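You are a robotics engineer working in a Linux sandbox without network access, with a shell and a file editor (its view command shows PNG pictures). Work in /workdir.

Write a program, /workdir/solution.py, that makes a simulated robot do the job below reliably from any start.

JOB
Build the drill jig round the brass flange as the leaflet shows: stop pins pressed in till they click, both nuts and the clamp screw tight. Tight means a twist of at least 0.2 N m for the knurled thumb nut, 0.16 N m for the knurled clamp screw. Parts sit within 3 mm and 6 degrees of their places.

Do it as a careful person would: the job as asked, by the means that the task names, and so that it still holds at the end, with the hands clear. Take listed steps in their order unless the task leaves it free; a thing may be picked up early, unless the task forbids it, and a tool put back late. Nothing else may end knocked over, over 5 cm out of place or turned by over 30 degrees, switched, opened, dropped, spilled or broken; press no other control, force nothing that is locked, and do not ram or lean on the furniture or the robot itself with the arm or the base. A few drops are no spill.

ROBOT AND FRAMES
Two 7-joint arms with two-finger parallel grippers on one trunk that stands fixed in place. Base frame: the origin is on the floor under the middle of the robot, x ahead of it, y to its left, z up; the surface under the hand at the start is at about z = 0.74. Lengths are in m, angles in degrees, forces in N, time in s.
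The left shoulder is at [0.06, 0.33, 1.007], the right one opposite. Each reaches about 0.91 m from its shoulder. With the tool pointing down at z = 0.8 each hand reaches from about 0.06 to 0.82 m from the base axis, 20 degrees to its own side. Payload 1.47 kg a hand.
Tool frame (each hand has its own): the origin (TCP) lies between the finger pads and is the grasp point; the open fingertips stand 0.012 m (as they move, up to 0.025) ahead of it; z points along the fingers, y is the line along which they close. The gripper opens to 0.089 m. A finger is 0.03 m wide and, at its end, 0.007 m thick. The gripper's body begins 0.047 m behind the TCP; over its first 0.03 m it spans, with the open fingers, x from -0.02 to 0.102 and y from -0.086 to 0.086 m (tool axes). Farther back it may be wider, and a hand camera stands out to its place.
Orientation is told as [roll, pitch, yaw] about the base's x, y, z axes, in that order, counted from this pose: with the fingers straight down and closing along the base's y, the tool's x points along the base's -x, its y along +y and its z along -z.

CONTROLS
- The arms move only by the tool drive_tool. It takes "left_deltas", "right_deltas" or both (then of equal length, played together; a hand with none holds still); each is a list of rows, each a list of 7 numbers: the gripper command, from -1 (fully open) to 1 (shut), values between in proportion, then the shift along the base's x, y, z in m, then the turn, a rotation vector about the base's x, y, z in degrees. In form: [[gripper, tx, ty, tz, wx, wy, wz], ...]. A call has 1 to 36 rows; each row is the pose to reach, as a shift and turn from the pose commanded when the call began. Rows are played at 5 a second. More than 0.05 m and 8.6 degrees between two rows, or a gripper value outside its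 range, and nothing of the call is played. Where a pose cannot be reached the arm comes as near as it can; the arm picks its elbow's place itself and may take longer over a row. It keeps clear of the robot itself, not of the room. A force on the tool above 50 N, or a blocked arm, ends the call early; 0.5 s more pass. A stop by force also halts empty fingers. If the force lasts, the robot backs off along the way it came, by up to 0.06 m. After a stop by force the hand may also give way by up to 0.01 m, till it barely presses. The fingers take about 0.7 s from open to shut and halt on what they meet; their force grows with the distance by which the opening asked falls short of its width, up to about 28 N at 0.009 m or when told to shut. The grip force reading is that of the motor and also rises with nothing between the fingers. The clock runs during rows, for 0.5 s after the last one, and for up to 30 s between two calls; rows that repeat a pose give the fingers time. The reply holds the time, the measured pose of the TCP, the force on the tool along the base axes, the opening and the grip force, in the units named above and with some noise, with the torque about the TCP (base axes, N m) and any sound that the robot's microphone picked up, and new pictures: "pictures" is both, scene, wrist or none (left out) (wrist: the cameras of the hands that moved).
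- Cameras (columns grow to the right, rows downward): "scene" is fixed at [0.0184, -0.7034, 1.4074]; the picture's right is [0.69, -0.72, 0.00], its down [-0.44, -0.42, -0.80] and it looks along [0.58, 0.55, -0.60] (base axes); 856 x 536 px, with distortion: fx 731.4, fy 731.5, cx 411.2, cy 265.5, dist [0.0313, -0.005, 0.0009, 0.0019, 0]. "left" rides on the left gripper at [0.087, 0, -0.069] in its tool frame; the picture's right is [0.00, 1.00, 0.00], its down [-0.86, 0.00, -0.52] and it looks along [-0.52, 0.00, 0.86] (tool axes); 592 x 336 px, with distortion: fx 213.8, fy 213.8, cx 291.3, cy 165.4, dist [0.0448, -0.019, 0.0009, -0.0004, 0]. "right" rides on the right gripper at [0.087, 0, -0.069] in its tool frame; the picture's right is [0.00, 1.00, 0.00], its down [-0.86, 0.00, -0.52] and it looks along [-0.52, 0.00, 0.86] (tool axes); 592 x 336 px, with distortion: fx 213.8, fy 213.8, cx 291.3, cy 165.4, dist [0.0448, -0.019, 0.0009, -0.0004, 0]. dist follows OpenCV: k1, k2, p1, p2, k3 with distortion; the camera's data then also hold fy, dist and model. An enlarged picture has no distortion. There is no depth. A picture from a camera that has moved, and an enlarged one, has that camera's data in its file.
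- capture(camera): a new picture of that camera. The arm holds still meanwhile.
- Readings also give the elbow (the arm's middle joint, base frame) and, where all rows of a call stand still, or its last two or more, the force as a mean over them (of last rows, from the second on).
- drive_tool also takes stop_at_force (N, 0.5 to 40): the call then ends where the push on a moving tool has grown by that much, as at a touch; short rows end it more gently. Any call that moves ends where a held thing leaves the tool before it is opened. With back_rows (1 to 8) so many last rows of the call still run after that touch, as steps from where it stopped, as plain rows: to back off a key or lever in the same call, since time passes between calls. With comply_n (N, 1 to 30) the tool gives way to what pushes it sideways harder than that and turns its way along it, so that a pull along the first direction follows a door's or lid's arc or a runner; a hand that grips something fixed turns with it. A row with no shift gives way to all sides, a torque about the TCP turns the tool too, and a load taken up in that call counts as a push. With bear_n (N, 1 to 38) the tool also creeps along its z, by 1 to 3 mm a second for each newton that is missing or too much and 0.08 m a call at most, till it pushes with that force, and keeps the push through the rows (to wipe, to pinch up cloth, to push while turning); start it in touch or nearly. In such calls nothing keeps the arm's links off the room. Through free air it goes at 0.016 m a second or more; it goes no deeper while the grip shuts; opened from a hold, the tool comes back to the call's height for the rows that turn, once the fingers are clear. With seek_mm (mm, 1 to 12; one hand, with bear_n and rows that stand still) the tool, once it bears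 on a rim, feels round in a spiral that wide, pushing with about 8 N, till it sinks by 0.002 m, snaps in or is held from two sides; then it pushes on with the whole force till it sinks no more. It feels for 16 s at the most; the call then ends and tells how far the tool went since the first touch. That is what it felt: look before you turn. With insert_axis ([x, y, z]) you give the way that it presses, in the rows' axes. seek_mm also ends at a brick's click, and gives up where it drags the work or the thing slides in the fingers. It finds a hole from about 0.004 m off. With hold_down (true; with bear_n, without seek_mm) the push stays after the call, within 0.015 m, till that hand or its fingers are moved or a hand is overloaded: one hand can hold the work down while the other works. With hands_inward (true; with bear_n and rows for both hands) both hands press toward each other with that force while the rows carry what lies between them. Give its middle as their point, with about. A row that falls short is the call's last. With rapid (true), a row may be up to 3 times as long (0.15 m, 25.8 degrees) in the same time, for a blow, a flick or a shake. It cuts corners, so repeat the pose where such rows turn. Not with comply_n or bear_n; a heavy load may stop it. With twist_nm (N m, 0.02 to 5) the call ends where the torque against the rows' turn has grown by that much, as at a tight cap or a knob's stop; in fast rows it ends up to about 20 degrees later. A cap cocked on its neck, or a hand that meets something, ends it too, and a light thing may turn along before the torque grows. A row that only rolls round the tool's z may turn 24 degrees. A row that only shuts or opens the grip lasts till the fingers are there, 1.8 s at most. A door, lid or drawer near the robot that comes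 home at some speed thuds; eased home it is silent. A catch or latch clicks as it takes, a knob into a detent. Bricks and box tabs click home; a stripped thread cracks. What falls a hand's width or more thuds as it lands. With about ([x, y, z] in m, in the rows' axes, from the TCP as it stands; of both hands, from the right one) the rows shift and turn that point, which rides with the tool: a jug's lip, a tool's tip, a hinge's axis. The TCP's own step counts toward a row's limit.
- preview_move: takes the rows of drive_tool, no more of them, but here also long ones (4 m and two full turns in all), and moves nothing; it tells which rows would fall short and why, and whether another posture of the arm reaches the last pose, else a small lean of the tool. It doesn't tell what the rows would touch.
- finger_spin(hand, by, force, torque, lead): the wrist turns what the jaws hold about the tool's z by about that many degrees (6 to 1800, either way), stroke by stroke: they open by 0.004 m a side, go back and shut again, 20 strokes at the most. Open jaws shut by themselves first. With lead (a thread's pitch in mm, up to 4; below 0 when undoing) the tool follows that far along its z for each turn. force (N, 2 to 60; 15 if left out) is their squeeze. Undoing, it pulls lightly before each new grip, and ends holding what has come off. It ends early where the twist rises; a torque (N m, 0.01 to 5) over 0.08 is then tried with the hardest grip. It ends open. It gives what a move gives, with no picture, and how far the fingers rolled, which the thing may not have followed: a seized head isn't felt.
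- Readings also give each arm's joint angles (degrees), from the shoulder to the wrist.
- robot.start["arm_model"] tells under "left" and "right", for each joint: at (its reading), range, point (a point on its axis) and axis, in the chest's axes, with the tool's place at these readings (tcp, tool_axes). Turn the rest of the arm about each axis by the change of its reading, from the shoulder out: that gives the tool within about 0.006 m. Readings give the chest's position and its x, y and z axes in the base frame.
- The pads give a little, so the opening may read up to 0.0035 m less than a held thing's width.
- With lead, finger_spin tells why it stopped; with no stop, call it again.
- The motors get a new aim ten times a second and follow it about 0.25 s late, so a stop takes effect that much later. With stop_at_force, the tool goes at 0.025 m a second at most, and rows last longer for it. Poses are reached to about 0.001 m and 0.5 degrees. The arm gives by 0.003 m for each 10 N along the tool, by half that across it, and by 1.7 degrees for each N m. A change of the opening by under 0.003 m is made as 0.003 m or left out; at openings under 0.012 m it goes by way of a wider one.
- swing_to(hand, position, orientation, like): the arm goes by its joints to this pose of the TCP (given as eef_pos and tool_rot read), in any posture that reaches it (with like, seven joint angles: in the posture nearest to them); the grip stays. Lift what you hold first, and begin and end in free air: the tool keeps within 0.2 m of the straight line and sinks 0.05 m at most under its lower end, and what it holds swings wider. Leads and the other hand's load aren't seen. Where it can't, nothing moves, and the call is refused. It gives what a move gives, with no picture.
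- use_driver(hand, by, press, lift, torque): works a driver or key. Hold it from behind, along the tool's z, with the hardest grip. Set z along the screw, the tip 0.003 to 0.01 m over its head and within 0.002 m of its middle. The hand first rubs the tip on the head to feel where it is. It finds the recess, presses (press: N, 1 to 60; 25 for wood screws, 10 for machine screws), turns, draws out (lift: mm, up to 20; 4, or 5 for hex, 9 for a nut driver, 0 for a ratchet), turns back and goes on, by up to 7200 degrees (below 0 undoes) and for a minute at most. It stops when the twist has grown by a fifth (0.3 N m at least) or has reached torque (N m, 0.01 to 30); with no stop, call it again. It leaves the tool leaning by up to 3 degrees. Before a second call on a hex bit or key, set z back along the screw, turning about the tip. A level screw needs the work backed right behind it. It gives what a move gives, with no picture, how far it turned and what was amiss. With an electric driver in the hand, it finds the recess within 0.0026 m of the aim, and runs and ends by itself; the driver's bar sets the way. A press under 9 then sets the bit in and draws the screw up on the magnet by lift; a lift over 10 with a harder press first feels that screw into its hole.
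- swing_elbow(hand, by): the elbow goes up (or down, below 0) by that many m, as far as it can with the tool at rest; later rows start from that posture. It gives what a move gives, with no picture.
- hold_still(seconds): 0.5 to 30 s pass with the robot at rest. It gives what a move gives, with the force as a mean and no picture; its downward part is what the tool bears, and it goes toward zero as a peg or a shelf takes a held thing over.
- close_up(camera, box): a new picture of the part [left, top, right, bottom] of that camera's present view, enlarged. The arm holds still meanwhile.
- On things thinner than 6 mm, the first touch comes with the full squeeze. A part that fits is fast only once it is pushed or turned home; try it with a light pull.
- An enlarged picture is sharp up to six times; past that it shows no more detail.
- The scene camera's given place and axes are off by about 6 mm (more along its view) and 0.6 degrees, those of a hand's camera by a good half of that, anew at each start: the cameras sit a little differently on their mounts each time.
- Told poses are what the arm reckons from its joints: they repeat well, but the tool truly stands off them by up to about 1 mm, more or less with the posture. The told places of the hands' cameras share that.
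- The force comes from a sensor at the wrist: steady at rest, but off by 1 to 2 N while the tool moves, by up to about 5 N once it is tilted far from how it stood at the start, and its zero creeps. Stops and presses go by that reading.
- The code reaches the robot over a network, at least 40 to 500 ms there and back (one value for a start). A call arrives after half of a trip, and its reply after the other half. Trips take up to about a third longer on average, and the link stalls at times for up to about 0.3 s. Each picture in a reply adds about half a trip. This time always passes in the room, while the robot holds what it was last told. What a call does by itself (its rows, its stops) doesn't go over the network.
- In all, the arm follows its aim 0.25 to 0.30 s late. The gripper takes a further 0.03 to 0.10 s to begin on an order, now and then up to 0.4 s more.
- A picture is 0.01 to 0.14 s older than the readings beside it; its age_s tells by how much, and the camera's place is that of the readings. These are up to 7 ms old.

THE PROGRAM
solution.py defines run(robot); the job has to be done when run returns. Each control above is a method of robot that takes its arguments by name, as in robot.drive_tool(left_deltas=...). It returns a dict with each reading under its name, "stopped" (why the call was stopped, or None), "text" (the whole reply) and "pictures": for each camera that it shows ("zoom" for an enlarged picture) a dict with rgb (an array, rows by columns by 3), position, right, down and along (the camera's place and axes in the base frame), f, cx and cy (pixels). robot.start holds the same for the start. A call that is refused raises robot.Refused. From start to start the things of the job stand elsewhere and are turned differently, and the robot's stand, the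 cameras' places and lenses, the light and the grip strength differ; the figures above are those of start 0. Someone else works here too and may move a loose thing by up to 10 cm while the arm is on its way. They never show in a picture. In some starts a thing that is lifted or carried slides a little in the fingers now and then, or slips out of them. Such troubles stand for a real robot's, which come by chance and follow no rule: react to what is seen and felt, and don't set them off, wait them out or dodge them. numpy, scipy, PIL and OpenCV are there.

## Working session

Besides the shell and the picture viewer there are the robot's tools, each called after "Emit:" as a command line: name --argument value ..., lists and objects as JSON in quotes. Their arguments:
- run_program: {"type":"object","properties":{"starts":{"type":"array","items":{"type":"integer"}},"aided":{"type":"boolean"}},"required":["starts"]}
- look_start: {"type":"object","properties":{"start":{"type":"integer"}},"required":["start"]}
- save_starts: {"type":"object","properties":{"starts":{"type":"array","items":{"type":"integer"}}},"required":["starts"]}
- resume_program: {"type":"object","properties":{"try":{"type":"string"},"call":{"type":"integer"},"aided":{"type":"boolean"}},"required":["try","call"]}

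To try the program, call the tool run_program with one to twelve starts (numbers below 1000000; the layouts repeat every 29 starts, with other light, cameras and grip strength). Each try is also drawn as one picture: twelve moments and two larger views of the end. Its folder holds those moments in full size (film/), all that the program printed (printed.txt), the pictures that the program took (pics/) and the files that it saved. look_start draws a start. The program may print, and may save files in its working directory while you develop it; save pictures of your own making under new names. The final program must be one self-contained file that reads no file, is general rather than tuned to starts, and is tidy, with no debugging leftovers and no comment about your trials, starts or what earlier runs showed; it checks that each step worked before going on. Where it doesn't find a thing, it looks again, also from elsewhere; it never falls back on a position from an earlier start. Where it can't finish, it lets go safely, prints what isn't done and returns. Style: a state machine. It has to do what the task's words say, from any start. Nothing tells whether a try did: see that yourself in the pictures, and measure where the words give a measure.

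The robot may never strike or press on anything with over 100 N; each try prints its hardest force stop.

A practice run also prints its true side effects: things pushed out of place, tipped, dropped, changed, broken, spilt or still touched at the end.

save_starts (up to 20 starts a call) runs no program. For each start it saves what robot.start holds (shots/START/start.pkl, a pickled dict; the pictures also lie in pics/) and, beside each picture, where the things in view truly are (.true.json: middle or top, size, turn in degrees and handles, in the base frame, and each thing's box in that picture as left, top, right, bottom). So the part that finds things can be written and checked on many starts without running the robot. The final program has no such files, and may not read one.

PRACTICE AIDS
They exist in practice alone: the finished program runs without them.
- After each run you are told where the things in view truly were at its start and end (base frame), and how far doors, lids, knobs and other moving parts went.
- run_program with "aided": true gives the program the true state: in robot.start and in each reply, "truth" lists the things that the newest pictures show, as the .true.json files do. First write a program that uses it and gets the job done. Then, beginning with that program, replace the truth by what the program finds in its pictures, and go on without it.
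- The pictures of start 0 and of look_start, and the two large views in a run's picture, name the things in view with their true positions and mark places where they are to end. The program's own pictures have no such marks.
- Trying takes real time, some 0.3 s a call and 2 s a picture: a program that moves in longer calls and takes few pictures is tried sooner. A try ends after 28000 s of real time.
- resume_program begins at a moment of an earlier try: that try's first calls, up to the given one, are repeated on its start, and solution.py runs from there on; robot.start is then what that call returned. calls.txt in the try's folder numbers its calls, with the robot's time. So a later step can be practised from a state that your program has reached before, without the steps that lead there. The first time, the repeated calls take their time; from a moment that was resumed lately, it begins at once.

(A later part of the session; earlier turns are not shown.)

```bash
cd /workdir && cat src/40_arm.py src/50_plan.py
```

```text
# ---------------------------------------------------------------- the arms

DOWN = np.diag([-1.0, 1.0, -1.0])
LENS = pose((0.087, 0, -0.069), np.array([[0, 1, 0], [-0.856, 0, -0.517], [-0.517, 0, 0.856]]).T)
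SHUT = 0.0


class Trouble(Exception):
    """A step has not gone as planned; `place` is where to look for the reason."""

    def __init__(self, reason, place=None):
        super().__init__(reason)
        self.place = place


def facing_down(position, yaw):
    return pose(position, turn(UP, yaw) @ DOWN)


class Chain:
    """An arm's joints, as the robot describes them."""

    def __init__(self, model, chest):
        self.at, self.limits = np.array(model['at']), np.array(model['range'])
        self.points, self.axes = apply(chest, model['point']), np.array(model['axis']) @ chest[:3, :3].T
        self.tool = chest @ pose(model['tcp'], frame(model['tool_axes'][2], model['tool_axes'][0]))
        self.shoulder = self.points[0]

    def forward(self, joints):
        T, points, axes = np.eye(4), [], []
        for point, axis, degrees in zip(self.points, self.axes, joints - self.at):
            points.append(apply(T, point))
            axes.append(T[:3, :3] @ axis)
            R = turn(axis, degrees)
            T = T @ pose(point - R @ point, R)
        return T @ self.tool, np.array(points), np.array(axes)

    def bearing(self, position):
        return np.degrees(np.arctan2(position[1] - self.shoulder[1], position[0] - self.shoulder[0]))

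    def solve(self, tool):
        """The joint angles, elbow up, that reach a pose with room to spare; None if there are none."""
        wrist = tool[:3, 3] - 0.247 * tool[:3, 2]
        if not 0.25 < np.linalg.norm(wrist - self.shoulder) < 0.723:
            return None
        joints = np.array([self.bearing(wrist) * self.axes[0][2], 20, 0, 85, 0, 75, 0], float)
        free = [0, 1, 3, 4, 5, 6]
        for _ in range(25):
            T, points, axes = self.forward(joints)
            tilt = np.cross(T[:3, 2], tool[:3, 2])
            roll = np.arctan2(T[:3, 1] @ tool[:3, 0], T[:3, 0] @ tool[:3, 0])
            error = np.concatenate([tool[:3, 3] - T[:3, 3], 0.25 * (tilt + roll * T[:3, 2])])
            if np.abs(error).max() < 5e-4:
                joints[6] = wrapped(joints[6])
                easy = joints[3] > 35 and joints[5] > -25 and abs(joints[4]) < 120 and abs(joints[6]) < 160
                return joints if easy and (np.abs(joints - self.limits.mean(1)) < np.ptp(self.limits, 1) / 2 - 8).all() \
                    else None
            slopes = np.hstack([np.cross(axes, T[:3, 3] - points), 0.25 * axes])[free].T
            step = np.degrees(np.linalg.solve(slopes.T @ slopes + 1e-4 * np.eye(6), slopes.T @ error))
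            step[:5] *= min(1.0, 30 / max(np.abs(step[:5]).max(), 1e-9))
            joints[free] += step
            joints[3] = max(joints[3], 30)
        return None


def blend(a, b, share, roll=0.0):
    """A pose between two others; the tool rolls about its z the way round that is nearest to `roll` degrees."""
    swing = unit(np.cross(a[:3, 2], b[:3, 2])) * np.radians(angle(a[:3, 2], b[:3, 2]))
    left = (cv2.Rodrigues(swing)[0] @ a[:3, :3]).T @ b[:3, :3]
    roll += wrapped(yaw_of(left) - roll)
    return pose(a[:3, 3] + share * (b[:3, 3] - a[:3, 3]),
                cv2.Rodrigues(swing * share)[0] @ a[:3, :3] @ turn(UP, roll * share))


def between(a, b, step, roll=0.0):
    """Evenly spaced poses that lead from one pose to another, short enough to be rows."""
    turning = 100 * turn_between(a, blend(a, b, 0.01, roll))
    count = int(max(1, np.ceil(np.linalg.norm(b[:3, 3] - a[:3, 3]) / step), np.ceil(turning / 8)))
    return [blend(a, b, (k + 1) / count, roll) for k in range(count)]


class Arm:
    """One arm with its hand and camera.

    `load` is what it holds, placed in the tool's frame, and `pinch` the grip; `failed` lists poses of grips that failed.
    """

    def __init__(self, rig, side):
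        self.rig, self.side, self.load, self.pinch, self.failed = rig, side, None, None, []
        start = rig.robot.start
        chest = pose(start['chest position'], np.array(start['chest axes']).T)
        self.chain = Chain(start['arm_model'][side], chest)
        self.asked, self.aim, self.aims = self.opening, self.tool, 1

    def read(self, name):
        return np.array(self.rig.reading[f'{self.side}_{name}'], float)

    @property
    def tool(self):
        return pose(self.read('eef_pos'), Rotation.from_euler('xyz', self.read('tool_rot'), True).as_matrix() @ DOWN)

    @property
    def opening(self):
        return float(self.read('gripper_width'))

    @property
    def joints(self):
        return self.read('joint angles')

    @property
    def force(self):
        return self.read('ft_force')

    @property
    def hand(self):
        return hand_at(self.tool, self.opening)

    @property
    def held(self):
        return self.load.at(self.tool @ self.load.T)

    @property
    def has_lost_load(self):
        return self.load is not None and self.opening < self.pinch.width - 0.005

    def rows(self, poses):
        """The poses as rows, whose turns count on past a half turn."""
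        grip, rows, last = float(np.clip(1 - 2 * self.asked / FULL_OPENING, -1, 1)), [], np.zeros(3)
        for T in poses:
            short = np.degrees(rotvec(T[:3, :3] @ self.aim[:3, :3].T))
            last = min(short, short - 360 * unit(short), key=lambda turning: np.linalg.norm(turning - last))
            rows.append([grip, *(T[:3, 3] - self.aim[:3, 3]).tolist(), *last.tolist()])
        return {self.side + '_deltas': rows}

    def drive(self, poses, free=True, **options):
        """Plays the poses as rows. Returns why the robot stopped on the way, if it did."""
        while poses:
            part = poses[:1] + list(itertools.takewhile(lambda T: turn_between(self.aim, T) < 170, poses[1:36]))
            reply = self.rig.call('drive_tool', pictures='none', **self.rows(part), **options)
            stopped = reply['stopped'] or ('out of reach' if 'out of reach' in reply['text'] else None)
            if stopped:
                self.forget_aim()
                return stopped
            self.aim, poses = part[-1], poses[len(part):]
        if free:
            self.aims = min(self.aims + 1, 5)
            self.aim = blend(self.aim, self.tool, 1 / self.aims)
        return None

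    def forget_aim(self):
        """Rows count from the commanded pose, which isn't told; the mean of the next readings gives it back."""
        self.aim, self.aims = self.tool, 0

    def can_drive(self, poses):
        every = int(np.ceil(len(poses) / 36))
        return 'fall short' not in self.rig.call('preview_move', **self.rows(poses[::-1][::every][::-1]))['text']

    def slide(self, goal, step=0.02, **options):
        return self.drive(between(self.aim, goal, step), **options)

    def swing(self, goal):
        self.rig.call('swing_to', hand=self.side, position=goal[:3, 3].tolist(), like=self.chain.solve(goal).tolist(),
                      orientation=Rotation.from_matrix(goal[:3, :3] @ DOWN).as_euler('xyz', True).tolist())
        self.forget_aim()

    def lift_elbow(self):
        """Swings the elbow up if it has sagged toward the bench."""
        usual, height = self.chain.solve(self.aim), self.read('elbow')[2]
        sag = 0.0 if usual is None else self.chain.forward(usual)[1][3, 2] - height
        if sag > 0.12 and height < 1.08:
            log('elbow', height, sag)
            self.rig.call('swing_elbow', hand=self.side, by=float(sag))
            self.forget_aim()

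    def grip(self, opening):
        self.asked = opening
        self.drive([self.aim], free=False)

    def zoom(self, points, margin=0.0):
        """An enlarged picture that shows the points with a margin round them."""
        local = apply(inverse(self.tool @ LENS), points)
        pixels = 213.8 * local[:, :2] / np.maximum(local[:, 2:], 0.02) + (291.3, 165.4)
        whole = np.array([592.0, 336.0])
        span = np.ptp(pixels, 0) + 2 * 213.8 * margin / max(local[:, 2].mean(), 0.02)
        half = whole / 2 * np.clip((span / whole).max(), 1 / 6, 0.9)
        middle = np.clip((pixels.min(0) + pixels.max(0)) / 2, half, whole - half)
        return self.view(self.close_up([*(middle - half), *(middle + half)]))

    def overview(self):
        """An enlarged picture of all that lies under the hand."""
        return self.view(stitched([self.close_up((u, v, u + 197, v + 112)) for v in (0, 108) for u in (98, 292)]))

    def close_up(self, box):
        return self.rig.call('close_up', camera=self.side, box=[float(v) for v in box])['pictures']['zoom']

    def view(self, picture):
        return View(picture, self.rig.corrections, self.side, self.hand)


class Rig:
    """The robot with its newest readings."""

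    def __init__(self, robot):
        self.robot, self.reading, self.clicks = robot, robot.start, 0
        self.corrections = {'left': np.eye(4), 'right': np.eye(4)}
        self.left, self.right = Arm(self, 'left'), Arm(self, 'right')

    def call(self, control, **arguments):
        try:
            reply = getattr(self.robot, control)(**arguments)
        except self.robot.Refused as refusal:
            raise Trouble(f'{control} was refused: {refusal}') from refusal
        if 'right_eef_pos' in reply:
            self.reading = reply
        self.clicks += 'snap' in reply['text']
        return reply

# ---------------------------------------------------------------- grips, places and ways

# For each kind, in mm: the height of the fingertips on it when it is fitted, and the pinches that it offers as
# (closing axis, width, the pinched face's span along each of the other axes). The first pinch is the one for fitting.
GRIPS = {
    'bar': (6, [(1, 10, (-20, 20), (0, 16)), (0, 40, (-5, 5), (0, 16)), (2, 16, (-20, 20), (-5, 5))]),
    'spigot': (20, [(1, 24, (0, 0), (10, 27.5)), (1, 11.8, (0, 0), (1, 10)), (2, 30, (-4, 4), (-4, 4))]),
    'pin': (24, [(1, 12, (0, 0), (10, 36.5)), (1, 7.8, (0, 0), (1, 10)), (2, 38, (-2.5, 2.5), (-2.5, 2.5))]),
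    'flange': (6.5, [(0, 80, (-23, 23), (0, 16)), (1, 56, (-35, 35), (0, 16))]),
    'pad': (6, [(1, 32, (0, 0), (5, 13))]),
    'pillar': (23, [(1, 20, (0, 0), (0, 40)), (2, 40, (-7, 7), (-7, 7))]),
    'plate': (-1.1, [(1, 56, (-75, 75), (0, 10))]),
    'washer': (-1.5, [(1, 24, (0, 0), (0, 4))]),
    'nut': (9, [(1, 28, (0, 0), (10, 20)), (1, 16, (0, 0), (0, 10))]),
    'bush': (19, [(1, 21, (0, 0), (18, 27.2)), (1, 15, (0, 0), (1.3, 18)), (2, 28, (-5, 5), (-5, 5))]),
    'screw': (26, [(1, 28, (0, 0), (26, 36)), (1, 14, (0, 0), (13, 26)), (2, 36, (-2, 2), (-2, 2))]),
}
STANDOFF = 0.06
EASY = 7.0


class Grip:
    """The tool's pose in a part's frame, the width that it pinches and how wide it opens to get there."""

    def __init__(self, T, width, cost=0.0, opening=None):
        self.T, self.width, self.cost = T, width, cost
        self.opening = opening or min(FULL_OPENING, width + 0.014)


def spins(shape, step):
    return [flat_pose((0, 0, 0), yaw) for yaw in range(0, 360, step if shape.round else 180)]


def fitting_grips(kind, step=15, higher=0.0, aside=0.0, skew=0.0):
    """The grips from above with which a part can be fitted. A part that is taken askew turns square to the pads."""
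    tips, ((axis, width, _, _), *_) = GRIPS[kind]
    T = facing_down((0, 0, (tips + higher) * MM), 90 * (1 - axis)) @ pose((aside * MM, 0, 0), turn(X_AXIS, skew))
    T = backed(T, fingertip(width * MM))
    return [Grip(spin @ T, width * MM, higher) for spin in spins(SHAPES[kind], step)]


@functools.lru_cache(maxsize=None)
def other_grips(kind, giving):
    """Grips from all sides, in groups of like direction and offset, as (turn, width, origins, costs).

    Those for giving leave room for a fitting grip.
    """
    shape, groups = SHAPES[kind], []
    taker = fitting_grips(kind)[0]
    in_the_way = np.vstack([shape.skin, hand_at(taker.T, taker.opening).skin]) if giving else shape.skin
    offsets = np.array(list(itertools.product(np.arange(-28, 29, 2), np.arange(-16, 27, 1.0))))
    sides = np.digitize(offsets[:, 0], (-25, -21, -17, -11, -7, 7, 11, 17, 21, 25))
    for axis, width, *spans in GRIPS[kind][1]:
        end_on, normal = axis == 2 and shape.round, np.eye(3)[axis]
        if giving and end_on:
            continue
        spans = [np.unique(np.linspace(*span, 37 if (0, 0) in spans else 13)) for span in spans]
        spans.insert(axis, [shape.middle[axis] / MM])
        face = np.array(list(itertools.product(*spans)))
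        beside = np.abs((in_the_way - shape.middle) @ normal) / MM - width / 2
        proud = in_the_way[(beside > 0.3) & (beside < 14)] / MM
        for closing, degrees in [(normal, 0), (-normal, 0)] if end_on else [(normal, a) for a in range(0, 360, 15)]:
            ahead = turn(closing, degrees) @ np.eye(3)[(axis + 1) % 3]
            across = np.cross(closing, ahead)
            plane = np.column_stack([across, ahead])
            touch, keep_off = face @ plane, np.unique((2 * proud @ plane).round(), axis=0) / 2
            tips = touch.mean(0) + offsets
            aside, behind = np.abs(touch[:, 0] - tips[:, :1]), tips[:, 1:] - touch[:, 1]
            held = (aside < 14) & (behind > 2) & (behind < 37) & (aside - behind < 10)
            blocked = (np.abs(keep_off[:, 0] - tips[:, :1]) < 17.8) & (np.abs(tips[:, 1:] - 29 - keep_off[:, 1]) < 30.5)
            count = np.maximum(held.sum(1), 1)
            centres = held @ touch / count[:, None]
            spread = np.sqrt(np.maximum(held @ (touch ** 2).sum(1) / count - (centres ** 2).sum(1), 1e-6))
            costs = (2 + 0.25 * np.linalg.norm(centres - shape.middle @ plane / MM, axis=1)) / spread \
                + 0.2 * len(face) / count + np.abs(offsets - (0, 8)) @ (0.02, 0.005) + 0.5 * (axis == 2)
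            origins = (tips * MM - (0, fingertip(width * MM))) @ plane.T + closing * (shape.middle @ closing)
            order = np.argsort(costs)
            order = order[((spread > 0.9) & ~blocked.any(1))[order]]
            groups += [(pose(rotation=np.column_stack([across, closing, ahead])), width * MM, origins[alike], costs[alike])
                       for alike in (order[sides[order] == side] for side in range(11)) if len(alike)]
    return groups


def grips_in_place(part, giving):
    """The grips from all sides that a part offers as it lies, with the fingertips above what it lies on."""
    floor, grips = part.skin[:, 2].min() + 1.3 * MM, []
    turns = spins(part.shape, 15) if part.shape.round else [np.eye(4), None]
    for (T, width, origins, costs), spin in itertools.product(other_grips(part.kind, giving), turns):
        before, after = (np.eye(4), flat_pose((0, 0, 0), 180)) if spin is None else (spin, np.eye(4))
        R = (part.T @ before @ T @ after)[:3, :3]
        if R[2, 2] > -0.55 or abs(R[2, 1]) > 0.6:
            continue
        dip = 15.5 * MM * abs(R[2, 0]) + (width / 2 + 14 * MM) * abs(R[2, 1]) - fingertip(width) * R[2, 2]
        heights = apply(part.T @ before, origins)[:, 2] - dip - floor
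        for k in {np.argmax(heights > above) for above in (0, 4 * MM) if heights.max() > above}:
            cost = costs[k] + angle(R[:, 2], -UP) / 40 + 3 * abs(R[2, 1])
            grips.append(Grip(before @ shifted(T, origins[k]) @ after, width, cost))
    return sorted(grips, key=lambda grip: grip.cost)


def ways_up(part):
    """The part with each end as its top that may be so; a round part's x axis is turned upward."""
    ends = [part.T]
    if part.kind in REVERSIBLE:
        ends.append(part.T @ pose(2 * part.shape.middle, turn((1, 0, 0), 180)))
        ends = [T for T in ends if T[2, 2] > -0.5]
    if part.shape.round:
        ends = [pose(T[:3, 3], frame(T[:3, 2], UP if abs(T[2, 2]) < 0.995 else (1, 0, 0))) for T in ends]
    return [part.at(T) for T in ends]


def backed(tool, distance):
    return shifted(tool, -distance * tool[:3, 2])


def raised(T, height):
    return shifted(T, height * UP)


def gap(points, obstacles, enough):
    """The least distance of the points from the table and the obstacles, or `enough` if it is larger."""
    least = min(enough, points[:, 2].min() - TABLE)
    low, high = points.min(0), points.max(0)
    for thing in obstacles:
        middle = thing.middle
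        if np.linalg.norm(middle - np.clip(middle, low, high)) < thing.shape.reach + enough:
            least = min(least, thing.gap(points, enough))
    return least


def strain(arm, tool):
    """How awkward a pose is for an arm; None if it can't take it."""
    joints = arm.chain.solve(tool)
    return None if joints is None else (joints[6] / 170) ** 2 + max(0.0, 65 - joints[3]) / 20 + max(0.0, 20 - joints[5]) / 15


def trial(arm, part, grip, obstacles):
    """The grip with its cost at the part's place, opening as wide as there is room; None if it won't do."""
    tool = part.T @ grip.T
    costs = strain(arm, tool) if gap(hand_at(tool, grip.width).skin, obstacles, 0.002) > 0.7 * MM else None
    if costs is None:
        return None
    for play, price in ((0.014, 0.0), (0.007, 1.0)):
        opening = min(FULL_OPENING, grip.width + play)
        if min(gap(hand_at(backed(tool, back), opening).skin, obstacles, 0.002) for back in (0, 0.02, 0.04, STANDOFF)) > 0.7 * MM:
            if strain(arm, backed(tool, STANDOFF)) is None:
                return None
            room = gap(hand_at(raised(tool, 0.007), opening).skin, obstacles, 0.007)
            failures = sum(np.linalg.norm(T[:3, 3] - tool[:3, 3]) < 0.012 and turn_between(T, tool) < 20 for T in arm.failed)
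            return Grip(grip.T, grip.width, grip.cost + costs + price + (0.007 - room) / 0.003 + 4 * failures, opening)
    return None


def usable(arm, part, grips, obstacles, most):
    """The first few of the grips that the arm can take, the cheapest first."""
    tried = (trial(arm, part, grip, obstacles) for grip in grips)
    return sorted(itertools.islice(filter(None, tried), most), key=lambda grip: grip.cost)


class Errand:
    """A way to bring a part on: to its seat, to a meeting of the hands, or to a spot on the table."""

    def __init__(self, arm, part, grip, cost, meeting=None, taking=None, spot=None):
        self.arm, self.part, self.grip, self.cost = arm, part, grip, cost
        self.meeting, self.taking, self.spot = meeting, taking, spot


def direct_errand(rig, part, obstacles):
    variants = [(0, 0, 0), (2.3, 0, 0)]
    if part.kind == 'plate':
        variants += [(0, aside, skew) for skew in (0, 3.5, -3.5, 7, -7) for aside in (0, 18, -18)]
    for variant in variants:
        errands = [Errand(rig.right, end, grip, grip.cost) for end in ways_up(part) if end.axis[2] > 0.55
                   for grip in usable(rig.right, end, fitting_grips(part.kind, 15, *variant), obstacles, 24)]
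        if errands:
            return min(errands, key=lambda errand: errand.cost)
    return None


def find_meeting(rig, part, giving, obstacles):
    """A pose of the part in free air where the right hand can take it from the left, and the grip for that.

    The flatter the hands lie, the lower the elbows hang, and the higher they meet.
    """
    giver = hand_at(giving.T, giving.width)
    takings = [grip for grip in fitting_grips(part.kind, 90)
               if giver.gap(hand_at(grip.T, grip.opening).skin, 0.002) > 0.8 * MM
               and giver.gap(hand_at(backed(grip.T, 0.012), grip.opening).skin, 0.012) > (0.008 if part.shape.round else 0)]
    lowest = 0.84 + 0.0024 * max(0.0, angle(giving.T[:3, 2], -UP) - 90)
    for height, x, y in itertools.product(lowest + np.array([0, 0.04, 0.08]), (0.40, 0.46), (0.03, -0.04)):
        found = []
        for taking in takings:
            left, right = giving.T[:3, 2], taking.T[:3, 2]
            own = frame(left - right, left + right if angle(left, right) < 170 else taking.T[:3, 0])
            for lean, swing in itertools.product((0, 20, -20), (0, -30)):
                R = turn(X_AXIS, lean) @ turn(Y_AXIS, swing) @ frame((0, -1, 0), -UP) @ own.T
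                T = pose((x, y, height) - R @ part.shape.middle, R)
                tools = [(rig.left, T @ giving.T), (rig.right, T @ taking.T), (rig.right, backed(T @ taking.T, STANDOFF))]
                costs = [strain(arm, tool) for arm, tool in tools]
                if None not in costs and all(gap(hand_at(tool, 0.05).skin, obstacles, 0.03) > 0.025 for _, tool in tools):
                    found.append((sum(costs), T, taking))
                    break
        if found:
            return min(found, key=lambda entry: entry[0])[1:]
    return None


def giving_errand(rig, part, obstacles):
    choices = [(grip, end) for end in ways_up(part)
               for grip in usable(rig.left, end, grips_in_place(end, True), obstacles, 8)]
    for grip, end in sorted(choices, key=lambda choice: choice[0].cost)[:6]:
        meeting = find_meeting(rig, end, grip, obstacles)
        if meeting:
            return Errand(rig.left, end, grip, 3 + grip.cost, *meeting)
    return None


def easy_errand(rig, part, obstacles):
    errand = direct_errand(rig, part, obstacles) or giving_errand(rig, part, obstacles)
    return errand if errand and errand.cost < EASY else None


def free_spots(part, obstacles):
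    """Places on the bare table within reach of both hands, the roomiest first."""
    spots = []
    for x, y in itertools.product(np.arange(0.31, 0.66, 0.025), np.arange(-0.33, 0.2, 0.025)):
        room = min(thing.gap(np.array([[x, y, TABLE + 0.01]]), 0.14) for thing in obstacles) - part.shape.reach
        if room > 0.022:
            spots.append((min(room, 0.05) - 0.08 * np.hypot(x - 0.42, y + 0.02), x, y))
    chosen = []
    for _, x, y in sorted(spots, reverse=True):
        if all(np.hypot(x - a, y - b) > 0.05 for a, b in chosen):
            chosen.append((x, y))
    return chosen


def relay_errand(rig, part, obstacles):
    """A way to set a part down elsewhere, if possible so that it can be fitted from there."""
    part = ways_up(part)[0]
    grips = grips_in_place(resting(part, (0, 0), TABLE, 0), False)
    choices = [(grip, arm) for arm in (rig.right, rig.left) for grip in usable(arm, part, grips, obstacles, 10)]
    choices.sort(key=lambda choice: choice[0].cost)
    fallback = None
    for x, y in free_spots(part, obstacles)[:6] if choices else []:
        for yaw in (0, 90, 270, 180, 45, 315, 135, 225):
            there = resting(part, (x, y), TABLE, yaw)
            grip, arm = next(((grip, arm) for grip, arm in choices if trial(arm, there, grip, obstacles)), (None, None))
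            if grip and easy_errand(rig, there, obstacles):
                return Errand(arm, part, grip, 5.5 + grip.cost, spot=there.T)
            if grip and fallback is None and np.hypot(*(there.middle - part.middle)[:2]) > 0.1:
                fallback = Errand(arm, part, grip, 12 + grip.cost, spot=there.T)
    return fallback


def best_errand(rig, parts, bench):
    """The cheapest way to bring one of the parts on, and that part; simple ways are tried first."""
    found = []
    for planner in (direct_errand, giving_errand, relay_errand):
        errands = [(planner(rig, part, bench.obstacles(part)), part) for part in parts]
        found += [entry for entry in errands if entry[0]]
        if any(errand.cost < EASY for errand, _ in found):
            break
    return min(found, key=lambda entry: entry[0].cost, default=(None, None))


def aside_errand(arm, obstacles, attempt):
    """A way to put a load down on the bare table, if possible in one of its rests; each attempt has its own spot."""
    part = arm.load.at(facing_down((0, 0, 0), 0) @ arm.load.T)
    grip, spots = Grip(inverse(arm.load.T), arm.pinch.width), free_spots(part, obstacles)
    spots = spots[attempt % 3:] + spots[:attempt % 3]
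    for at_rest, (x, y), yaw in itertools.product((True, False), spots[:6], range(0, 360, 45)):
        there = part.at(flat_pose((x, y, 0), yaw) @ part.T)
        there = resting(there, (x, y), TABLE, 0) if at_rest else stood_on(there, TABLE)
        if trial(arm, there.at(raised(there.T, 0.004)), grip, obstacles):
            return Errand(arm, there, grip, 0, spot=there.T)
    raise Trouble(f'there is no room to put the {part.kind} down')


def stands_near(arm, spot, short):
    """Two poses from which a hand's camera sees a spot, with the hand short of it by a distance."""
    way = spot[:2] - arm.chain.shoulder[:2]
    place = arm.chain.shoulder[:2] + unit(way) * np.clip(np.linalg.norm(way) - short, 0.3, 0.64)
    return [facing_down((*place, 0.93), arm.chain.bearing(place) + yaw) for yaw in (35, -45)]


def route(arm, goal, obstacles, opening):
    """Rows that take the hand and its load to a pose: up, across above whatever is in the way, and down."""
    joints = arm.chain.solve(goal)
    sense = np.sign(arm.chain.axes[6] @ arm.chain.tool[:3, 2])
    roll = 0.0 if joints is None else (joints[6] - arm.joints[6]) * sense
    points = hand_at(np.eye(4), opening).skin[::3]
    if arm.load:
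        points = np.vstack([points, arm.load.skin])

    def lifted(T, level):
        """The pose raised to a level, and drawn in toward the shoulder if the arm wouldn't reach it otherwise."""
        high, inward = raised(T, level - apply(T, points)[:, 2].min()), unit((arm.chain.shoulder - T[:3, 3]) * (1, 1, 0))
        drawn = (shifted(high, inward * distance) for distance in (0, 0.01, 0.02, 0.035))
        return next((other for other in drawn if arm.chain.solve(other) is not None), high) if high[2, 3] > T[2, 3] else T

    def clear(poses, margin):
        return all(gap(apply(T, points), obstacles, margin) >= margin for T in poses)

    start = arm.aim
    if np.linalg.norm(goal[:3, 3] - start[:3, 3]) < 0.08 and clear(between(start, goal, 0.01, roll), 0.008):
        return between(start, goal, 0.03, roll)
    halfway = blend(start, goal, 0.5, roll)
    hub = pose([0.4, halfway[1, 3], halfway[2, 3]], halfway[:3, :3])
    for via in ([], [hub]):
        for level in TABLE + np.array([0.07, 0.09, 0.11, 0.14, 0.18, 0.23]):
            stops = [lifted(T, level) for T in [start, *via, goal]]
            legs = list(itertools.pairwise(stops))
            if all(clear(between(a, b, 0.02, roll / len(legs)), 0.012) for a, b in legs):
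                rows = between(start, stops[0], 0.03) + [stops[0]] if stops[0][2, 3] > start[2, 3] + 0.003 else []
                rows += [T for a, b in legs for T in between(a, b, 0.045, roll / len(legs))]
                return rows + ([stops[-1]] + between(stops[-1], goal, 0.03) if stops[-1][2, 3] > goal[2, 3] else [])
    raise Trouble('there is no clear way for the hand')
```

```bash
cd /workdir && cat src/30_detect.py; cat dev/harness.py
```

```text
# ---------------------------------------------------------------- finding things

STUFF_OF = {'bar': 'steel', 'spigot': 'steel', 'pillar': 'steel', 'nut': 'steel', 'pad': 'steel', 'pin': 'red',
            'bush': 'black', 'washer': 'brass', 'screw': 'brass', 'flange': 'brass', 'plate': 'blue', 'base': 'steel'}
TOPS = {'low tray': 18, 'high tray': 22, 'base': 18, 'flange': 16, 'plate': 10}
ON_A_TRAY = {'pad': (0, -5), 'washer': (0, 10), 'nut': (1.2,)}
PLAN_CORNER, PLAN_STEP, PLAN_SIZE = np.array([0.1, -0.75]), 0.0025, (384, 464)
FACETS = 6


def tones(rgb):
    """Redness, blueness and brightness, as logarithms."""
    red, green, blue = np.moveaxis(np.log(rgb.astype(np.float32) + 4), -1, 0)
    return np.stack([red - green, blue - green, green], axis=-1)


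class Palette:
    """Sorts a camera's pixels by stuff. The commonest tone is the table's, which tells the cast and the brightness."""

    def __init__(self, views):
        samples = np.vstack([self.on_table(view) for view in views])
        self.table = np.median(samples, axis=0)
        for radius in (0.3, 0.2, 0.1, 0.07, 0.07):
            self.table = np.median(samples[np.linalg.norm(samples[:, :2] - self.table[:2], axis=1) < radius], axis=0)
        red, blue, light = (samples - self.table).T
        self.shades, self.wood = np.arange(0, -1.5, -0.15), [0.0]
        for shade in self.shades[1:]:
            alike = blue[(np.abs(light - shade) < 0.1) & (np.abs(red - 0.02) < 0.06) & (blue < 0.1)]
            self.wood.append(np.clip(np.median(alike) if len(alike) > 200 else -9, self.wood[-1] - 0.1, self.wood[-1]))

    @staticmethod
    def on_table(view):
        """The tones of some pixels that look at the middle of the bench."""
        pixels = np.mgrid[:view.size[0]:4, :view.size[1]:4].reshape(2, -1).T
        x, y, _ = view.on_level(pixels, TABLE).T
        u, v = pixels[(np.abs(x - 0.53) < 0.28) & (np.abs(y) < 0.45)].T
        return tones(view.rgb[v, u])

    def stuffs(self, view):
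        """For each stuff, how much each pixel looks like it, from 0 to 255."""
        red, blue, light = np.moveaxis(tones(cv2.GaussianBlur(view.rgb, (0, 0), 1.0)) - self.table, -1, 0)
        yellow = np.interp(-light, -self.shades, self.wood).astype(np.float32) - blue

        def over(value, limit, soft):
            return np.clip(0.5 + (value - limit) / soft, 0, 1)

        def red_about(value, limit):
            """Where the red is clipped, it may truly be higher."""
            return over(-np.where(view.rgb[..., 0] > 248, red - value, np.abs(red - value)), -limit, 0.04)

        maps = {
            'steel': red_about(-0.16, 0.09) * over(-np.abs(blue - 0.28), -0.13, 0.06) * over(light, -0.85, 0.2),
            'brass': red_about(0.06, 0.06) * over(yellow, 0.19, 0.1) * over(light, -1.3, 0.3),
            'brown': over(red + 0.6 * np.maximum(-yellow, 0), 0.105, 0.04) * over(-np.abs(red - 0.26), -0.24, 0.04),
            'black': over(-light - 2.5 * np.maximum(red, -0.1), 1.05, 0.25) * over(red, -0.7, 0.2),
            'red': over(red, 0.7, 0.3),
            'blue': over(-red, 0.9, 0.3),
        }
        return {name: (255 * likeness).astype(np.uint8) for name, likeness in maps.items()}


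def edge_maps(view):
    """For a few directions across an edge, how clearly such an edge passes near each pixel, from 0 to 255."""
    right, down = (cv2.Sobel(view.smoothed, cv2.CV_32F, *order, scale=1 / 8 / GRADES) for order in ((1, 0), (0, 1)))
    xx, xy, yy = (np.einsum('ijk,ijk->ij', a, b) for a, b in ((right, right), (right, down), (down, down)))
    ways = [turn(UP, k * 180 / FACETS)[:2, 0].tolist() for k in range(FACETS)]
    across = [np.sqrt(np.abs(xx * x * x + 2 * xy * x * y + yy * y * y)) for x, y in ways]
    clear = (np.clip((change - across[k - FACETS // 2] - 0.06) / 0.45, 0, 1) for k, change in enumerate(across))
    return np.stack([(255 * cv2.GaussianBlur(image, (0, 0), 1.0)).astype(np.uint8) for image in clear])


def covered(view, things, grow=0.0):
    """A mask of the pixels that the things cover."""
    mask, lens = np.zeros(view.rgb.shape[:2], np.uint8), inverse(view.camera)
    for thing in things:
        for solid in thing.shape.solids:
            points = apply(thing.T, solid.corners(grow))
            if apply(lens, points)[:, 2].min() > 0.015:
                cv2.fillConvexPoly(mask, cv2.convexHull(view.project(points).clip(-9999, 9999).round().astype(np.int32)), 1)
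    return mask > 0


def best_match(patches, yaws):
    """How well a pattern of (plan, weight, middle, half size in mm) fits at best, and its pose on the table."""
    best, side = (-np.inf, None), int(np.hypot(*PLAN_SIZE))
    for yaw in yaws:
        R = turn(UP, yaw)[:2, :2]
        rating = np.zeros((side, side), np.float32)
        origin = np.array(PLAN_SIZE) / 2 - R @ (side / 2, side / 2)
        for plan, weight, middle, half in patches:
            warp = np.column_stack([R, origin + R @ middle * MM / PLAN_STEP])
            turned_plan = cv2.warpAffine(plan, warp, (side, side), flags=cv2.INTER_LINEAR | cv2.WARP_INVERSE_MAP)
            rating += weight * cv2.blur(turned_plan, [int(v * MM / PLAN_STEP) * 2 + 1 for v in half])
        _, value, _, at = cv2.minMaxLoc(rating)
        if value > best[0]:
            best = (value, flat_pose([*((origin + R @ at) * PLAN_STEP + PLAN_CORNER), TABLE], yaw))
    return best


def stances(kind):
    """The turns in which a kind of part can rest."""
    for rest in RESTS[kind]:
        R = turn(*rest)
        if SHAPES[kind].round and abs(R[2, 2]) > 0.99:
            yield R
        else:
            whole = 180 if kind in REVERSIBLE or kind == 'plate' else 360
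            yield from (turn(UP, yaw) @ R for yaw in range(0, whole, 15 if SHAPES[kind].reach < 0.03 else 9))


def showing_stuff(part):
    """The points of a part that show its stuff; the sides of steel mirror the bench."""
    shape = part.shape
    if STUFF_OF[part.kind] != 'steel':
        return part.skin[::4]
    facing_up = shape.distance(shape.skin + 1.5 * MM * part.T[2, :3])
    return part.skin[facing_up > 0.8 * facing_up.max()]


def on_bench(spot, stuff):
    """Whether a place is one to search; the grey bench at the side looks like steel."""
    return 0.16 < spot[0] < 0.93 and (-0.62 if stuff == 'steel' else -0.7) < spot[1] < 0.3


def behind_leaflet(point, known):
    local = [apply(inverse(thing.T), point) for thing in known if thing.kind == 'leaflet']
    return any(abs(y) < 0.215 and z < -0.002 for _, y, z in local)


def buried(part, known):
    return behind_leaflet(part.middle, known) or any(thing.gap(part.middle[None], MM) < -MM for thing in known)


def levels_under(place_at, kind, known):
    """The heights on which a kind of part may rest at a place, which is given as a function of the height."""
    levels = [TABLE]
    for thing in known:
        if thing.kind in TOPS and thing.axis[2] > 0.99:
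            top = thing.T[2, 3] + TOPS[thing.kind] * MM
            if thing.gap(place_at(top)[None], 0.03) < 0.022:
                levels += [top + lift * MM for lift in (ON_A_TRAY.get(kind, [0]) if 'tray' in thing.kind else [0])]
    return levels


def settled(part, known):
    """The part set exactly into the rest and onto the level that it is near to, if there are such."""
    foot, place = part.skin[:, 2].min(), part.middle[:2]
    calm = resting(part, place, foot, 0)
    if turn_between(part.T, calm.T) > (12 if part.kind == 'washer' else 6):
        return part
    rests = [stood_on(calm, level) for level in levels_under(lambda z: np.array([*place, z]), part.kind, known)]
    rest = min(rests, key=lambda rest: abs(rest.middle[2] - part.middle[2]))
    return rest if abs(rest.middle[2] - part.middle[2]) < 2.5 * MM or foot < TABLE else part


class Sighting:
    """Views of the bench in which things can be searched for."""

    def __init__(self, views):
        palettes = {side: Palette([view for view in views if view.side == side]) for side in {view.side for view in views}}
        self.views = views
        self.stuffs = {view: palettes[view.side].stuffs(view) for view in views}
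        self.hidden = {view: covered(view, [view.hand], 0.001) for view in views}
        self.edges, self.plans = functools.cache(edge_maps), {}

    # ------------------------------------------------------------ large things

    def plan(self, stuff, height):
        """How much of a stuff the views agree on at a height above the table, as a map from above."""
        if (stuff, height) in self.plans:
            return self.plans[stuff, height]
        total, count = np.zeros((2, *PLAN_SIZE[::-1]), np.float32)
        columns, rows = np.meshgrid(*map(np.arange, PLAN_SIZE))
        for view in self.views:
            local = inverse(view.camera) @ pose([*PLAN_CORNER, TABLE + height])
            lens = np.array([[view.f, 0, view.centre[0]], [0, view.f, view.centre[1]], [0, 0, 1]])
            warp = lens @ local[:3, [0, 1, 3]] * (PLAN_STEP, PLAN_STEP, 1)
            ahead = warp[2, 0] * columns + warp[2, 1] * rows + warp[2, 2] > 0.02
            for total_of, image in ((count, 255), (total, self.stuffs[view][stuff])):
                image = np.where(self.hidden[view], 0, image).astype(np.float32)
                total_of += ahead * cv2.warpPerspective(image, warp, PLAN_SIZE, flags=cv2.INTER_LINEAR | cv2.WARP_INVERSE_MAP)
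        return self.plans.setdefault((stuff, height), total / np.maximum(count, 128))

    def flat_fit(self, thing, blockers=()):
        return fit(thing, self.views, (8, 6, 4, 3, 2, 1.5), leeway((9, 9, 0.1), (0.05, 0.05, 5)), blockers)

    def guess_base(self):
        """The likeliest place of the base, by its steel top and its stripe; scored by how well they fit."""
        steel, stripe = self.plan('steel', 0.018), self.plan('brass', 0.018)
        rating, T = best_match([(stripe, 1, (0, -42), (72, 4)), (steel, 1, (0, 7), (82, 40)),
                                (steel, -1, (0, 0), (105, 70))], range(0, 360, 5))
        return Thing('base', T, score=rating)

    def find_plate(self, known):
        """The blue plate, on its wooden rest, on the table or leaning."""
        blue = self.plan('blue', 0.026)
        rating, T = best_match([(blue, 1.5, (0, 0), (78, 26)), (blue, -1, (0, 0), (95, 43))], range(0, 180, 4))
        if rating < 0.5:
            return None
        leaflets = [thing for thing in known if thing.kind == 'leaflet']
        plate = max((self.flat_fit(Thing('plate', shifted(T, height * UP)), leaflets) for height in (0, 0.016)),
                    key=lambda plate: plate.score)
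        leaning = [stood_on(Thing('plate', T @ pose(rotation=turn(*lean))), TABLE)
                   for lean in ((X_AXIS, 20), (X_AXIS, -20), (Y_AXIS, 8), (Y_AXIS, -8)) if plate.score < 0.45]
        others = [fit(other, self.views, (8, 6, 4, 3, 2, 1.5), leeway(9, 8), leaflets) for other in leaning]
        return max([plate, *others], key=lambda other: other.score - 0.08 * (other is not plate))

    def share(self, stuff, T, at, half, height):
        """How much of a rectangle, given in mm in a frame on the table, shows a stuff at a height."""
        grid = np.array(list(itertools.product(*(np.linspace(a - h, a + h, 15) for a, h in zip(at, half)), [0])))
        u, v = np.clip((apply(T, grid * MM)[:, :2] - PLAN_CORNER) / PLAN_STEP, 0, np.array(PLAN_SIZE) - 1).astype(int).T
        return self.plan(stuff, height)[v, u].mean()

    def identify_board(self, T):
        """The rack is told from a tray by its red and blue gauges, and its near end by its dies."""
        ends = [T, T @ flat_pose((0, 0, 0), 180)]
        T = max(ends, key=lambda end: self.share('steel', end, (-55, 0), (15, 15), 0.042))
        gauges = min(self.share(stuff, T, (3, y), (18, 12), 0.07) for stuff, y in (('red', 26), ('blue', -26)))
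        kinds = ['rack'] if gauges > 0.03 else ['low tray', 'high tray']
        board = Thing(kinds[0], T)
        for x, y, yaw in itertools.product((0, -12, 12), (0, -8, 8), (0, -3, 3)):
            if board.score < 0.55:
                fits = [self.flat_fit(Thing(kind, T @ flat_pose((x * MM, y * MM, 0), yaw))) for kind in kinds]
                board = max(board, *fits, key=lambda board: board.score)
        return board

    def find_boards(self):
        """The brown trays and the tool rack."""
        brown, boards = self.plan('brown', 0.02).copy(), []
        for _ in range(4):
            rating, T = best_match([(brown, 1.5, (0, 0), (142, 54)), (brown, -1, (0, 0), (160, 75))], range(-90, 90, 3))
            if rating < 0.45:
                break
            boards.append(self.identify_board(T))
            ring = apply(T, [(x, y, 0) for x, y in ((0.15, 0.065), (-0.15, 0.065), (-0.15, -0.065), (0.15, -0.065))])
            cv2.fillConvexPoly(brown, ((ring[:, :2] - PLAN_CORNER) / PLAN_STEP).astype(np.int32), 0.0)
        return boards

    def find_leaflet(self):
        """The leaflet of this job, by the straight foot of its pale sheet."""
        pale = np.maximum(self.plan('steel', 0.002), self.plan('blue', 0.002))
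        rating, T = best_match([(pale, 1, (8, 0), (5, 208)), (pale, -1, (-10, 0), (5, 230)),
                                (pale, -0.1, (8, 232), (5, 15)), (pale, -0.1, (8, -232), (5, 15))], range(-40, 41, 2))
        return [leaflet_at(T)] if rating > 0.5 else []

    def find_fixtures(self):
        """The trays, the rack and both leaflets."""
        boards = self.find_boards()
        others = [leaflet_at(board.T @ pose((0.175, 0.205, 0))) for board in boards if board.kind == 'rack']
        return boards + self.find_leaflet() + others

    # ------------------------------------------------------------ small parts

    def blobs(self, stuff, masked):
        """The patches of a stuff on the bench that the things don't account for: (area, view, pixel), the largest first."""
        found = []
        for view in self.views:
            mask = (self.stuffs[view][stuff] > 128) & ~self.hidden[view] & ~covered(view, masked, 0.0015)
            scale = view.scale(view.on_level(view.size / 2, TABLE)) * MM
            width = np.ones([max(2, int((4 if stuff == 'black' else 2) * scale))] * 2, np.uint8)
            mask = cv2.morphologyEx(mask.astype(np.uint8), cv2.MORPH_OPEN, width)
            _, _, boxes, middles = cv2.connectedComponentsWithStats(mask)
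            for (left, top, wide, high, count), pixel in zip(boxes[1:], middles[1:]):
                spot = view.on_level(pixel, TABLE + 0.015)
                area = count / (view.scale(spot) * MM) ** 2
                whole = view.holds(np.array([[left, top], [left + wide, top + high]]), 2).all()
                if 45 < area < (7500 if stuff == 'brass' else 1900) and on_bench(spot, stuff) and \
                        not behind_leaflet(spot, masked):
                    found.append((area * (1 if whole else 0.3), view, pixel))
        return sorted(found, key=lambda blob: -blob[0])

    def placed(self, part, view, pixel, level):
        """The part stood on a level so that its stuff shows at a pixel."""
        part = stood_on(part, level)
        anchor = showing_stuff(part).mean(0)
        return part.at(shifted(part.T, view.on_level(pixel, anchor[2]) - anchor))

    def slid(self, part):
        """The part slid a little to where the views' edges and stuff bear it out best; scored by that."""
        steps = np.arange(-24, 24.1, 2) if part.kind == 'flange' else np.arange(-9, 9.1, 1.5)
        shifts = np.array(list(itertools.product(steps, steps, [0]))) * MM
        edges, stuff, count, views = np.zeros(len(shifts)), np.zeros(len(shifts)), 0, 0
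        surface = showing_stuff(part)
        for view in self.views:
            if view.holds(view.project(part.middle), 4):
                _, pixels, normals = view.outline(part, margin=0)
                every = len(pixels) // 50 + 1
                facets = np.round(np.arctan2(*normals[::every].T[::-1]) * FACETS / np.pi).astype(int) % FACETS
                moves = view.project(part.middle + shifts) - view.project(part.middle)
                spots = [pixels[::every], view.project(surface[::len(surface) // 16 + 1])]
                (u, v), (su, sv) = (np.clip(at + moves[:, None] + 0.5, 0, view.size - 1).astype(int).transpose(2, 0, 1)
                                    for at in spots)
                if len(pixels):
                    edges += self.edges(view)[facets, v, u].sum(1) * every / 255
                    stuff += self.stuffs[view][STUFF_OF[part.kind]][sv, su].mean(1) / 255
                    count, views = count + len(pixels), views + 1
        rating = edges / (count + 30) * np.sqrt(stuff / max(views, 1))
        return Thing(part.kind, shifted(part.T, shifts[rating.argmax()]), score=rating.max())

    def judged(self, part, known):
        """The part fitted to the views, and scored by its edges and its stuff in each of them."""
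        if part.kind == 'flange':
            part = fit(part, self.views, (7, 5, 4, 3), leeway(6, 10), known)
        part = fit(part, self.views, (2.5, 2, 1.5, 1), leeway(3, 6), known)
        scores, weights = [0.0], [15]
        for view in self.views:
            count = len(view.outline(part, known)[0]) if view.sees(part) else 0
            if count > 15:
                own = fit(part, [view], (2, 1.5, 1), leeway(1.0, 0.3), known)
                points = showing_stuff(own)
                pixels = view.project(points[view.unblocked(points, known)])
                u, v = pixels[view.holds(pixels)].round().astype(int).T
                stuff = self.stuffs[view][STUFF_OF[part.kind]][v, u].mean() / 255 if len(u) > 3 else 0.5
                scores.append(own.score * min(1.0, stuff / (0.25 if part.kind == 'screw' else 0.5)))
                weights.append(count)
        part.score = np.average(scores, weights=weights)
        return part

    def identify(self, view, pixel, area, kinds, known, effort):
        """The part that accounts best for a patch; the effort is how many level guesses are also tried leaning."""
        guesses = []
        for kind in kinds:
            if area < 4 * (SHAPES[kind].reach / MM) ** 2 and (area > 200 or kind != 'flange'):
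                levels = levels_under(lambda z: view.on_level(pixel, z + 0.005), kind, known)
                guesses += [self.slid(self.placed(Thing(kind, pose(rotation=R)), view, pixel, level))
                            for R in stances(kind) for level in levels]
        guesses.sort(key=lambda guess: -guess.score)
        if not guesses or guesses[0].score < 0.13:
            return None
        best = max((self.judged(guess, known) for guess in guesses[:4]), key=lambda part: part.score)
        if (0.2 if area < 1500 else 0) < best.score < 0.62:
            leaning = [self.slid(self.placed(guess.at(pose(rotation=turn(turn(UP, way)[0], lean) @ guess.T[:3, :3])),
                                             view, pixel, guess.skin[:, 2].min() if k % 5 == 4 else TABLE))
                       for k, guess in enumerate(guesses[:effort]) for way in range(0, 360, 45) for lean in (15, 32, 48)]
            leaning.sort(key=lambda guess: -guess.score)
            others = [self.judged(guess, known) for guess in leaning[:2 + effort // 4] if guess.score > 0.8 * guesses[0].score]
            best = max([best, *others], key=lambda part: part.score - 0.03 * (part is not best))
        return best

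    def candidates(self, kinds, known, thorough):
        """The parts of these kinds that account for patches among the known things."""
        found = []
        for stuff in ('red', 'black', 'brass', 'steel'):
            alike = [kind for kind in kinds if STUFF_OF[kind] == stuff]
            masked = [thing for thing in known if 'tray' not in thing.kind and
                      (not thorough or STUFF_OF.get(thing.kind, stuff) == stuff)]
            tried = []
            for area, view, pixel in self.blobs(stuff, masked + found)[:25] if alike else []:
                eye, ray, spot = view.camera[:3, 3], view.rays(pixel[None]), view.on_level(pixel, TABLE + 0.015)
                sure = [part for part in found if part.score > 0.55]
                if sum(np.linalg.norm(spot - other) < 0.015 for other in tried) < 2 and \
                        all(np.isinf(part.entry(eye, ray, 0.002)[0]) for part in sure):
                    tried.append(spot)
                    part = self.identify(view, pixel, area, alike, known + sure, 15 if thorough else 4)
                    log('blob', stuff, area, spot, part and (part.kind, round(part.score, 2), part.middle))
                    found += [part] if part and part.score > 0.38 and not buried(part, known) else []
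        return found

    def confirmed(self, guesses, kinds, known):
        return [self.judged(guess, known) for guess in guesses if guess.kind in kinds]

    def on_jig(self, strays, kinds, known):
        """The likeliest of many guesses for a part that may lie where its stuff doesn't stand out."""
        guesses = sorted((self.slid(guess) for guess in strays if guess.kind in kinds), key=lambda guess: -guess.score)
        return [part for part in self.confirmed(guesses[:12], kinds, known) if not buried(part, known)]

    def find_parts(self, wanted, known, earlier=(), seated=(), strays=(), doubts=()):
        """Parts for a list of kinds: where they were, in plain sight, in their seat, on the jig, or wherever likeliest.

        A part counts for less where one has been missed before.
        """
        def merit(part):
            return part.score - 0.12 * sum(np.linalg.norm(part.middle - spot) < 0.015 for spot in doubts)

        wanted, parts = list(wanted), []
        searches = [(0.55, lambda kinds: self.confirmed(earlier, kinds, known)),
                    (0.5, lambda kinds: self.candidates(kinds, known + parts, False)),
                    (0.5, lambda kinds: self.confirmed(seated, kinds, known) + self.on_jig(strays, kinds, known)),
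                    (0.15, lambda kinds: self.candidates(kinds, known + parts, True))]
        for least, search in searches:
            for part in sorted(search(sorted(set(wanted))), key=merit, reverse=True):
                if part.kind in wanted and merit(part) > least and \
                        all(other.gap(part.skin, 0.001) > -0.003 for other in parts):
                    wanted.remove(part.kind)
                    parts.append(part)
        return [settled(part, known) for part in parts]
# runs the production modules with logging; state is pickled at each state change so that runs can be resumed
import lib
from lib import *
import pickle,traceback
class Dev:
    n=0;job=None
def fmt(a):
    if isinstance(a,np.ndarray):
        if a.shape==(6,): return str(np.r_[a[:3]*1000,np.degrees(a[3:])].round(1).tolist())
        if np.abs(a).max()<0.03: return str((a*1000).round(1).tolist())+'mm'
        return str(a.round(4 if np.abs(a).max()<1.3 and a.shape==(3,) and a[2]>0.7 else 2).tolist())
    if isinstance(a,(float,np.floating)): return '%.1fmm'%(a*1000) if abs(a)<0.08 else '%.2f'%a
    return str(a)
def log(*a,view=None,things=()):
    tag=''
    if view is not None:
        tag='o%03d'%Dev.n;Image.fromarray(overlay(view,things,blockers=things,gamma=0.7)).save(tag+'.jpg',quality=90);Dev.n+=1
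    print('  ',*[fmt(x) for x in a],tag)
lib.log=log
class Spy:
    def __init__(s,robot): s.r=robot;s.start=robot.start;s.Refused=robot.Refused;s.t0=time.time();s.limit=3600;s.n=0;s.f=open('moves.txt','w',buffering=1)
    def __getattr__(s,name):
        def f(**k):
            if time.time()-s.t0>s.limit: raise KeyboardInterrupt('guard')
            r=getattr(s.r,name)(**k);s.n+=1
            h='left' if 'left_deltas' in k or k.get('hand')=='left' or k.get('camera')=='left' else 'right'
            extra=[l for l in r['text'].split('\n') if not l.startswith(('left_','right_','chest','clock','left joints','right joints'))]
            if name=='close_up': s.f.write(f'{s.n} close_up {h}\n');return r
            s.f.write(f"{s.n} {name} {h} {len(k.get(h+'_deltas',[]))} { {a:b for a,b in k.items() if 'deltas' not in a and a not in('pictures','like')} } "+(' '.join(str(r[h+x]) for x in('_eef_pos','_tool_rot','_ft_force','_moment','_gripper_width','_joint angles'))+f" t={r['clock']}" if 'clock' in r and h+'_eef_pos' in r else '')+f' {extra}\n')
            if any('heard' in l for l in extra): print('   !',s.n,[l for l in extra if 'heard' in l])
            return r
        return f
def drive(robot,first=None,resume=None,stop=None,real=1500,states=260,patch=None):
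    sys.stdout=open('log.txt','w',buffering=1)
    spy=Spy(robot);spy.limit=real+200
    if resume:
        job,name,spy.n=pickle.load(open(resume,'rb'));job.rig.robot=spy;state=getattr(job,name)
        if patch: state=patch(job) or state
    else:
        job=lib.Job(spy);state=first(job) if first else job.prepare
    os.makedirs('st',exist_ok=True)
    t0=time.time();seen={}
    try:
        while state:
            key=(len(job.todo),state.__name__);seen[key]=seen.get(key,0)+1;states-=1
            if time.time()-t0>real or states<0 or seen[key]>14: print('GUARD');break
            print(state.__name__,spy.n,'t=%.0f r=%.0f'%(job.rig.reading['clock'],time.time()-t0),job.todo[0].name if job.todo else '')
            job.rig.robot=None;rd=job.rig.reading;job.rig.reading={k:v for k,v in rd.items() if k!='pictures'}
            if job.sighting is None and state.__name__ in('choose','bring','insert','check','recover'): pickle.dump((job,state.__name__,spy.n),open(f'st/{spy.n}.pkl','wb'))
            job.rig.robot=spy
            if stop and stop(job,state): break
            state=job.step(state) if hasattr(job,'step') else state()
    except BaseException: traceback.print_exc(file=sys.stdout)
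    import resource;print('end',spy.n,'cpu %.0f real %.0f'%(time.process_time(),time.time()-t0),'mem',resource.getrusage(0).ru_maxrss//1024)
    return job
```

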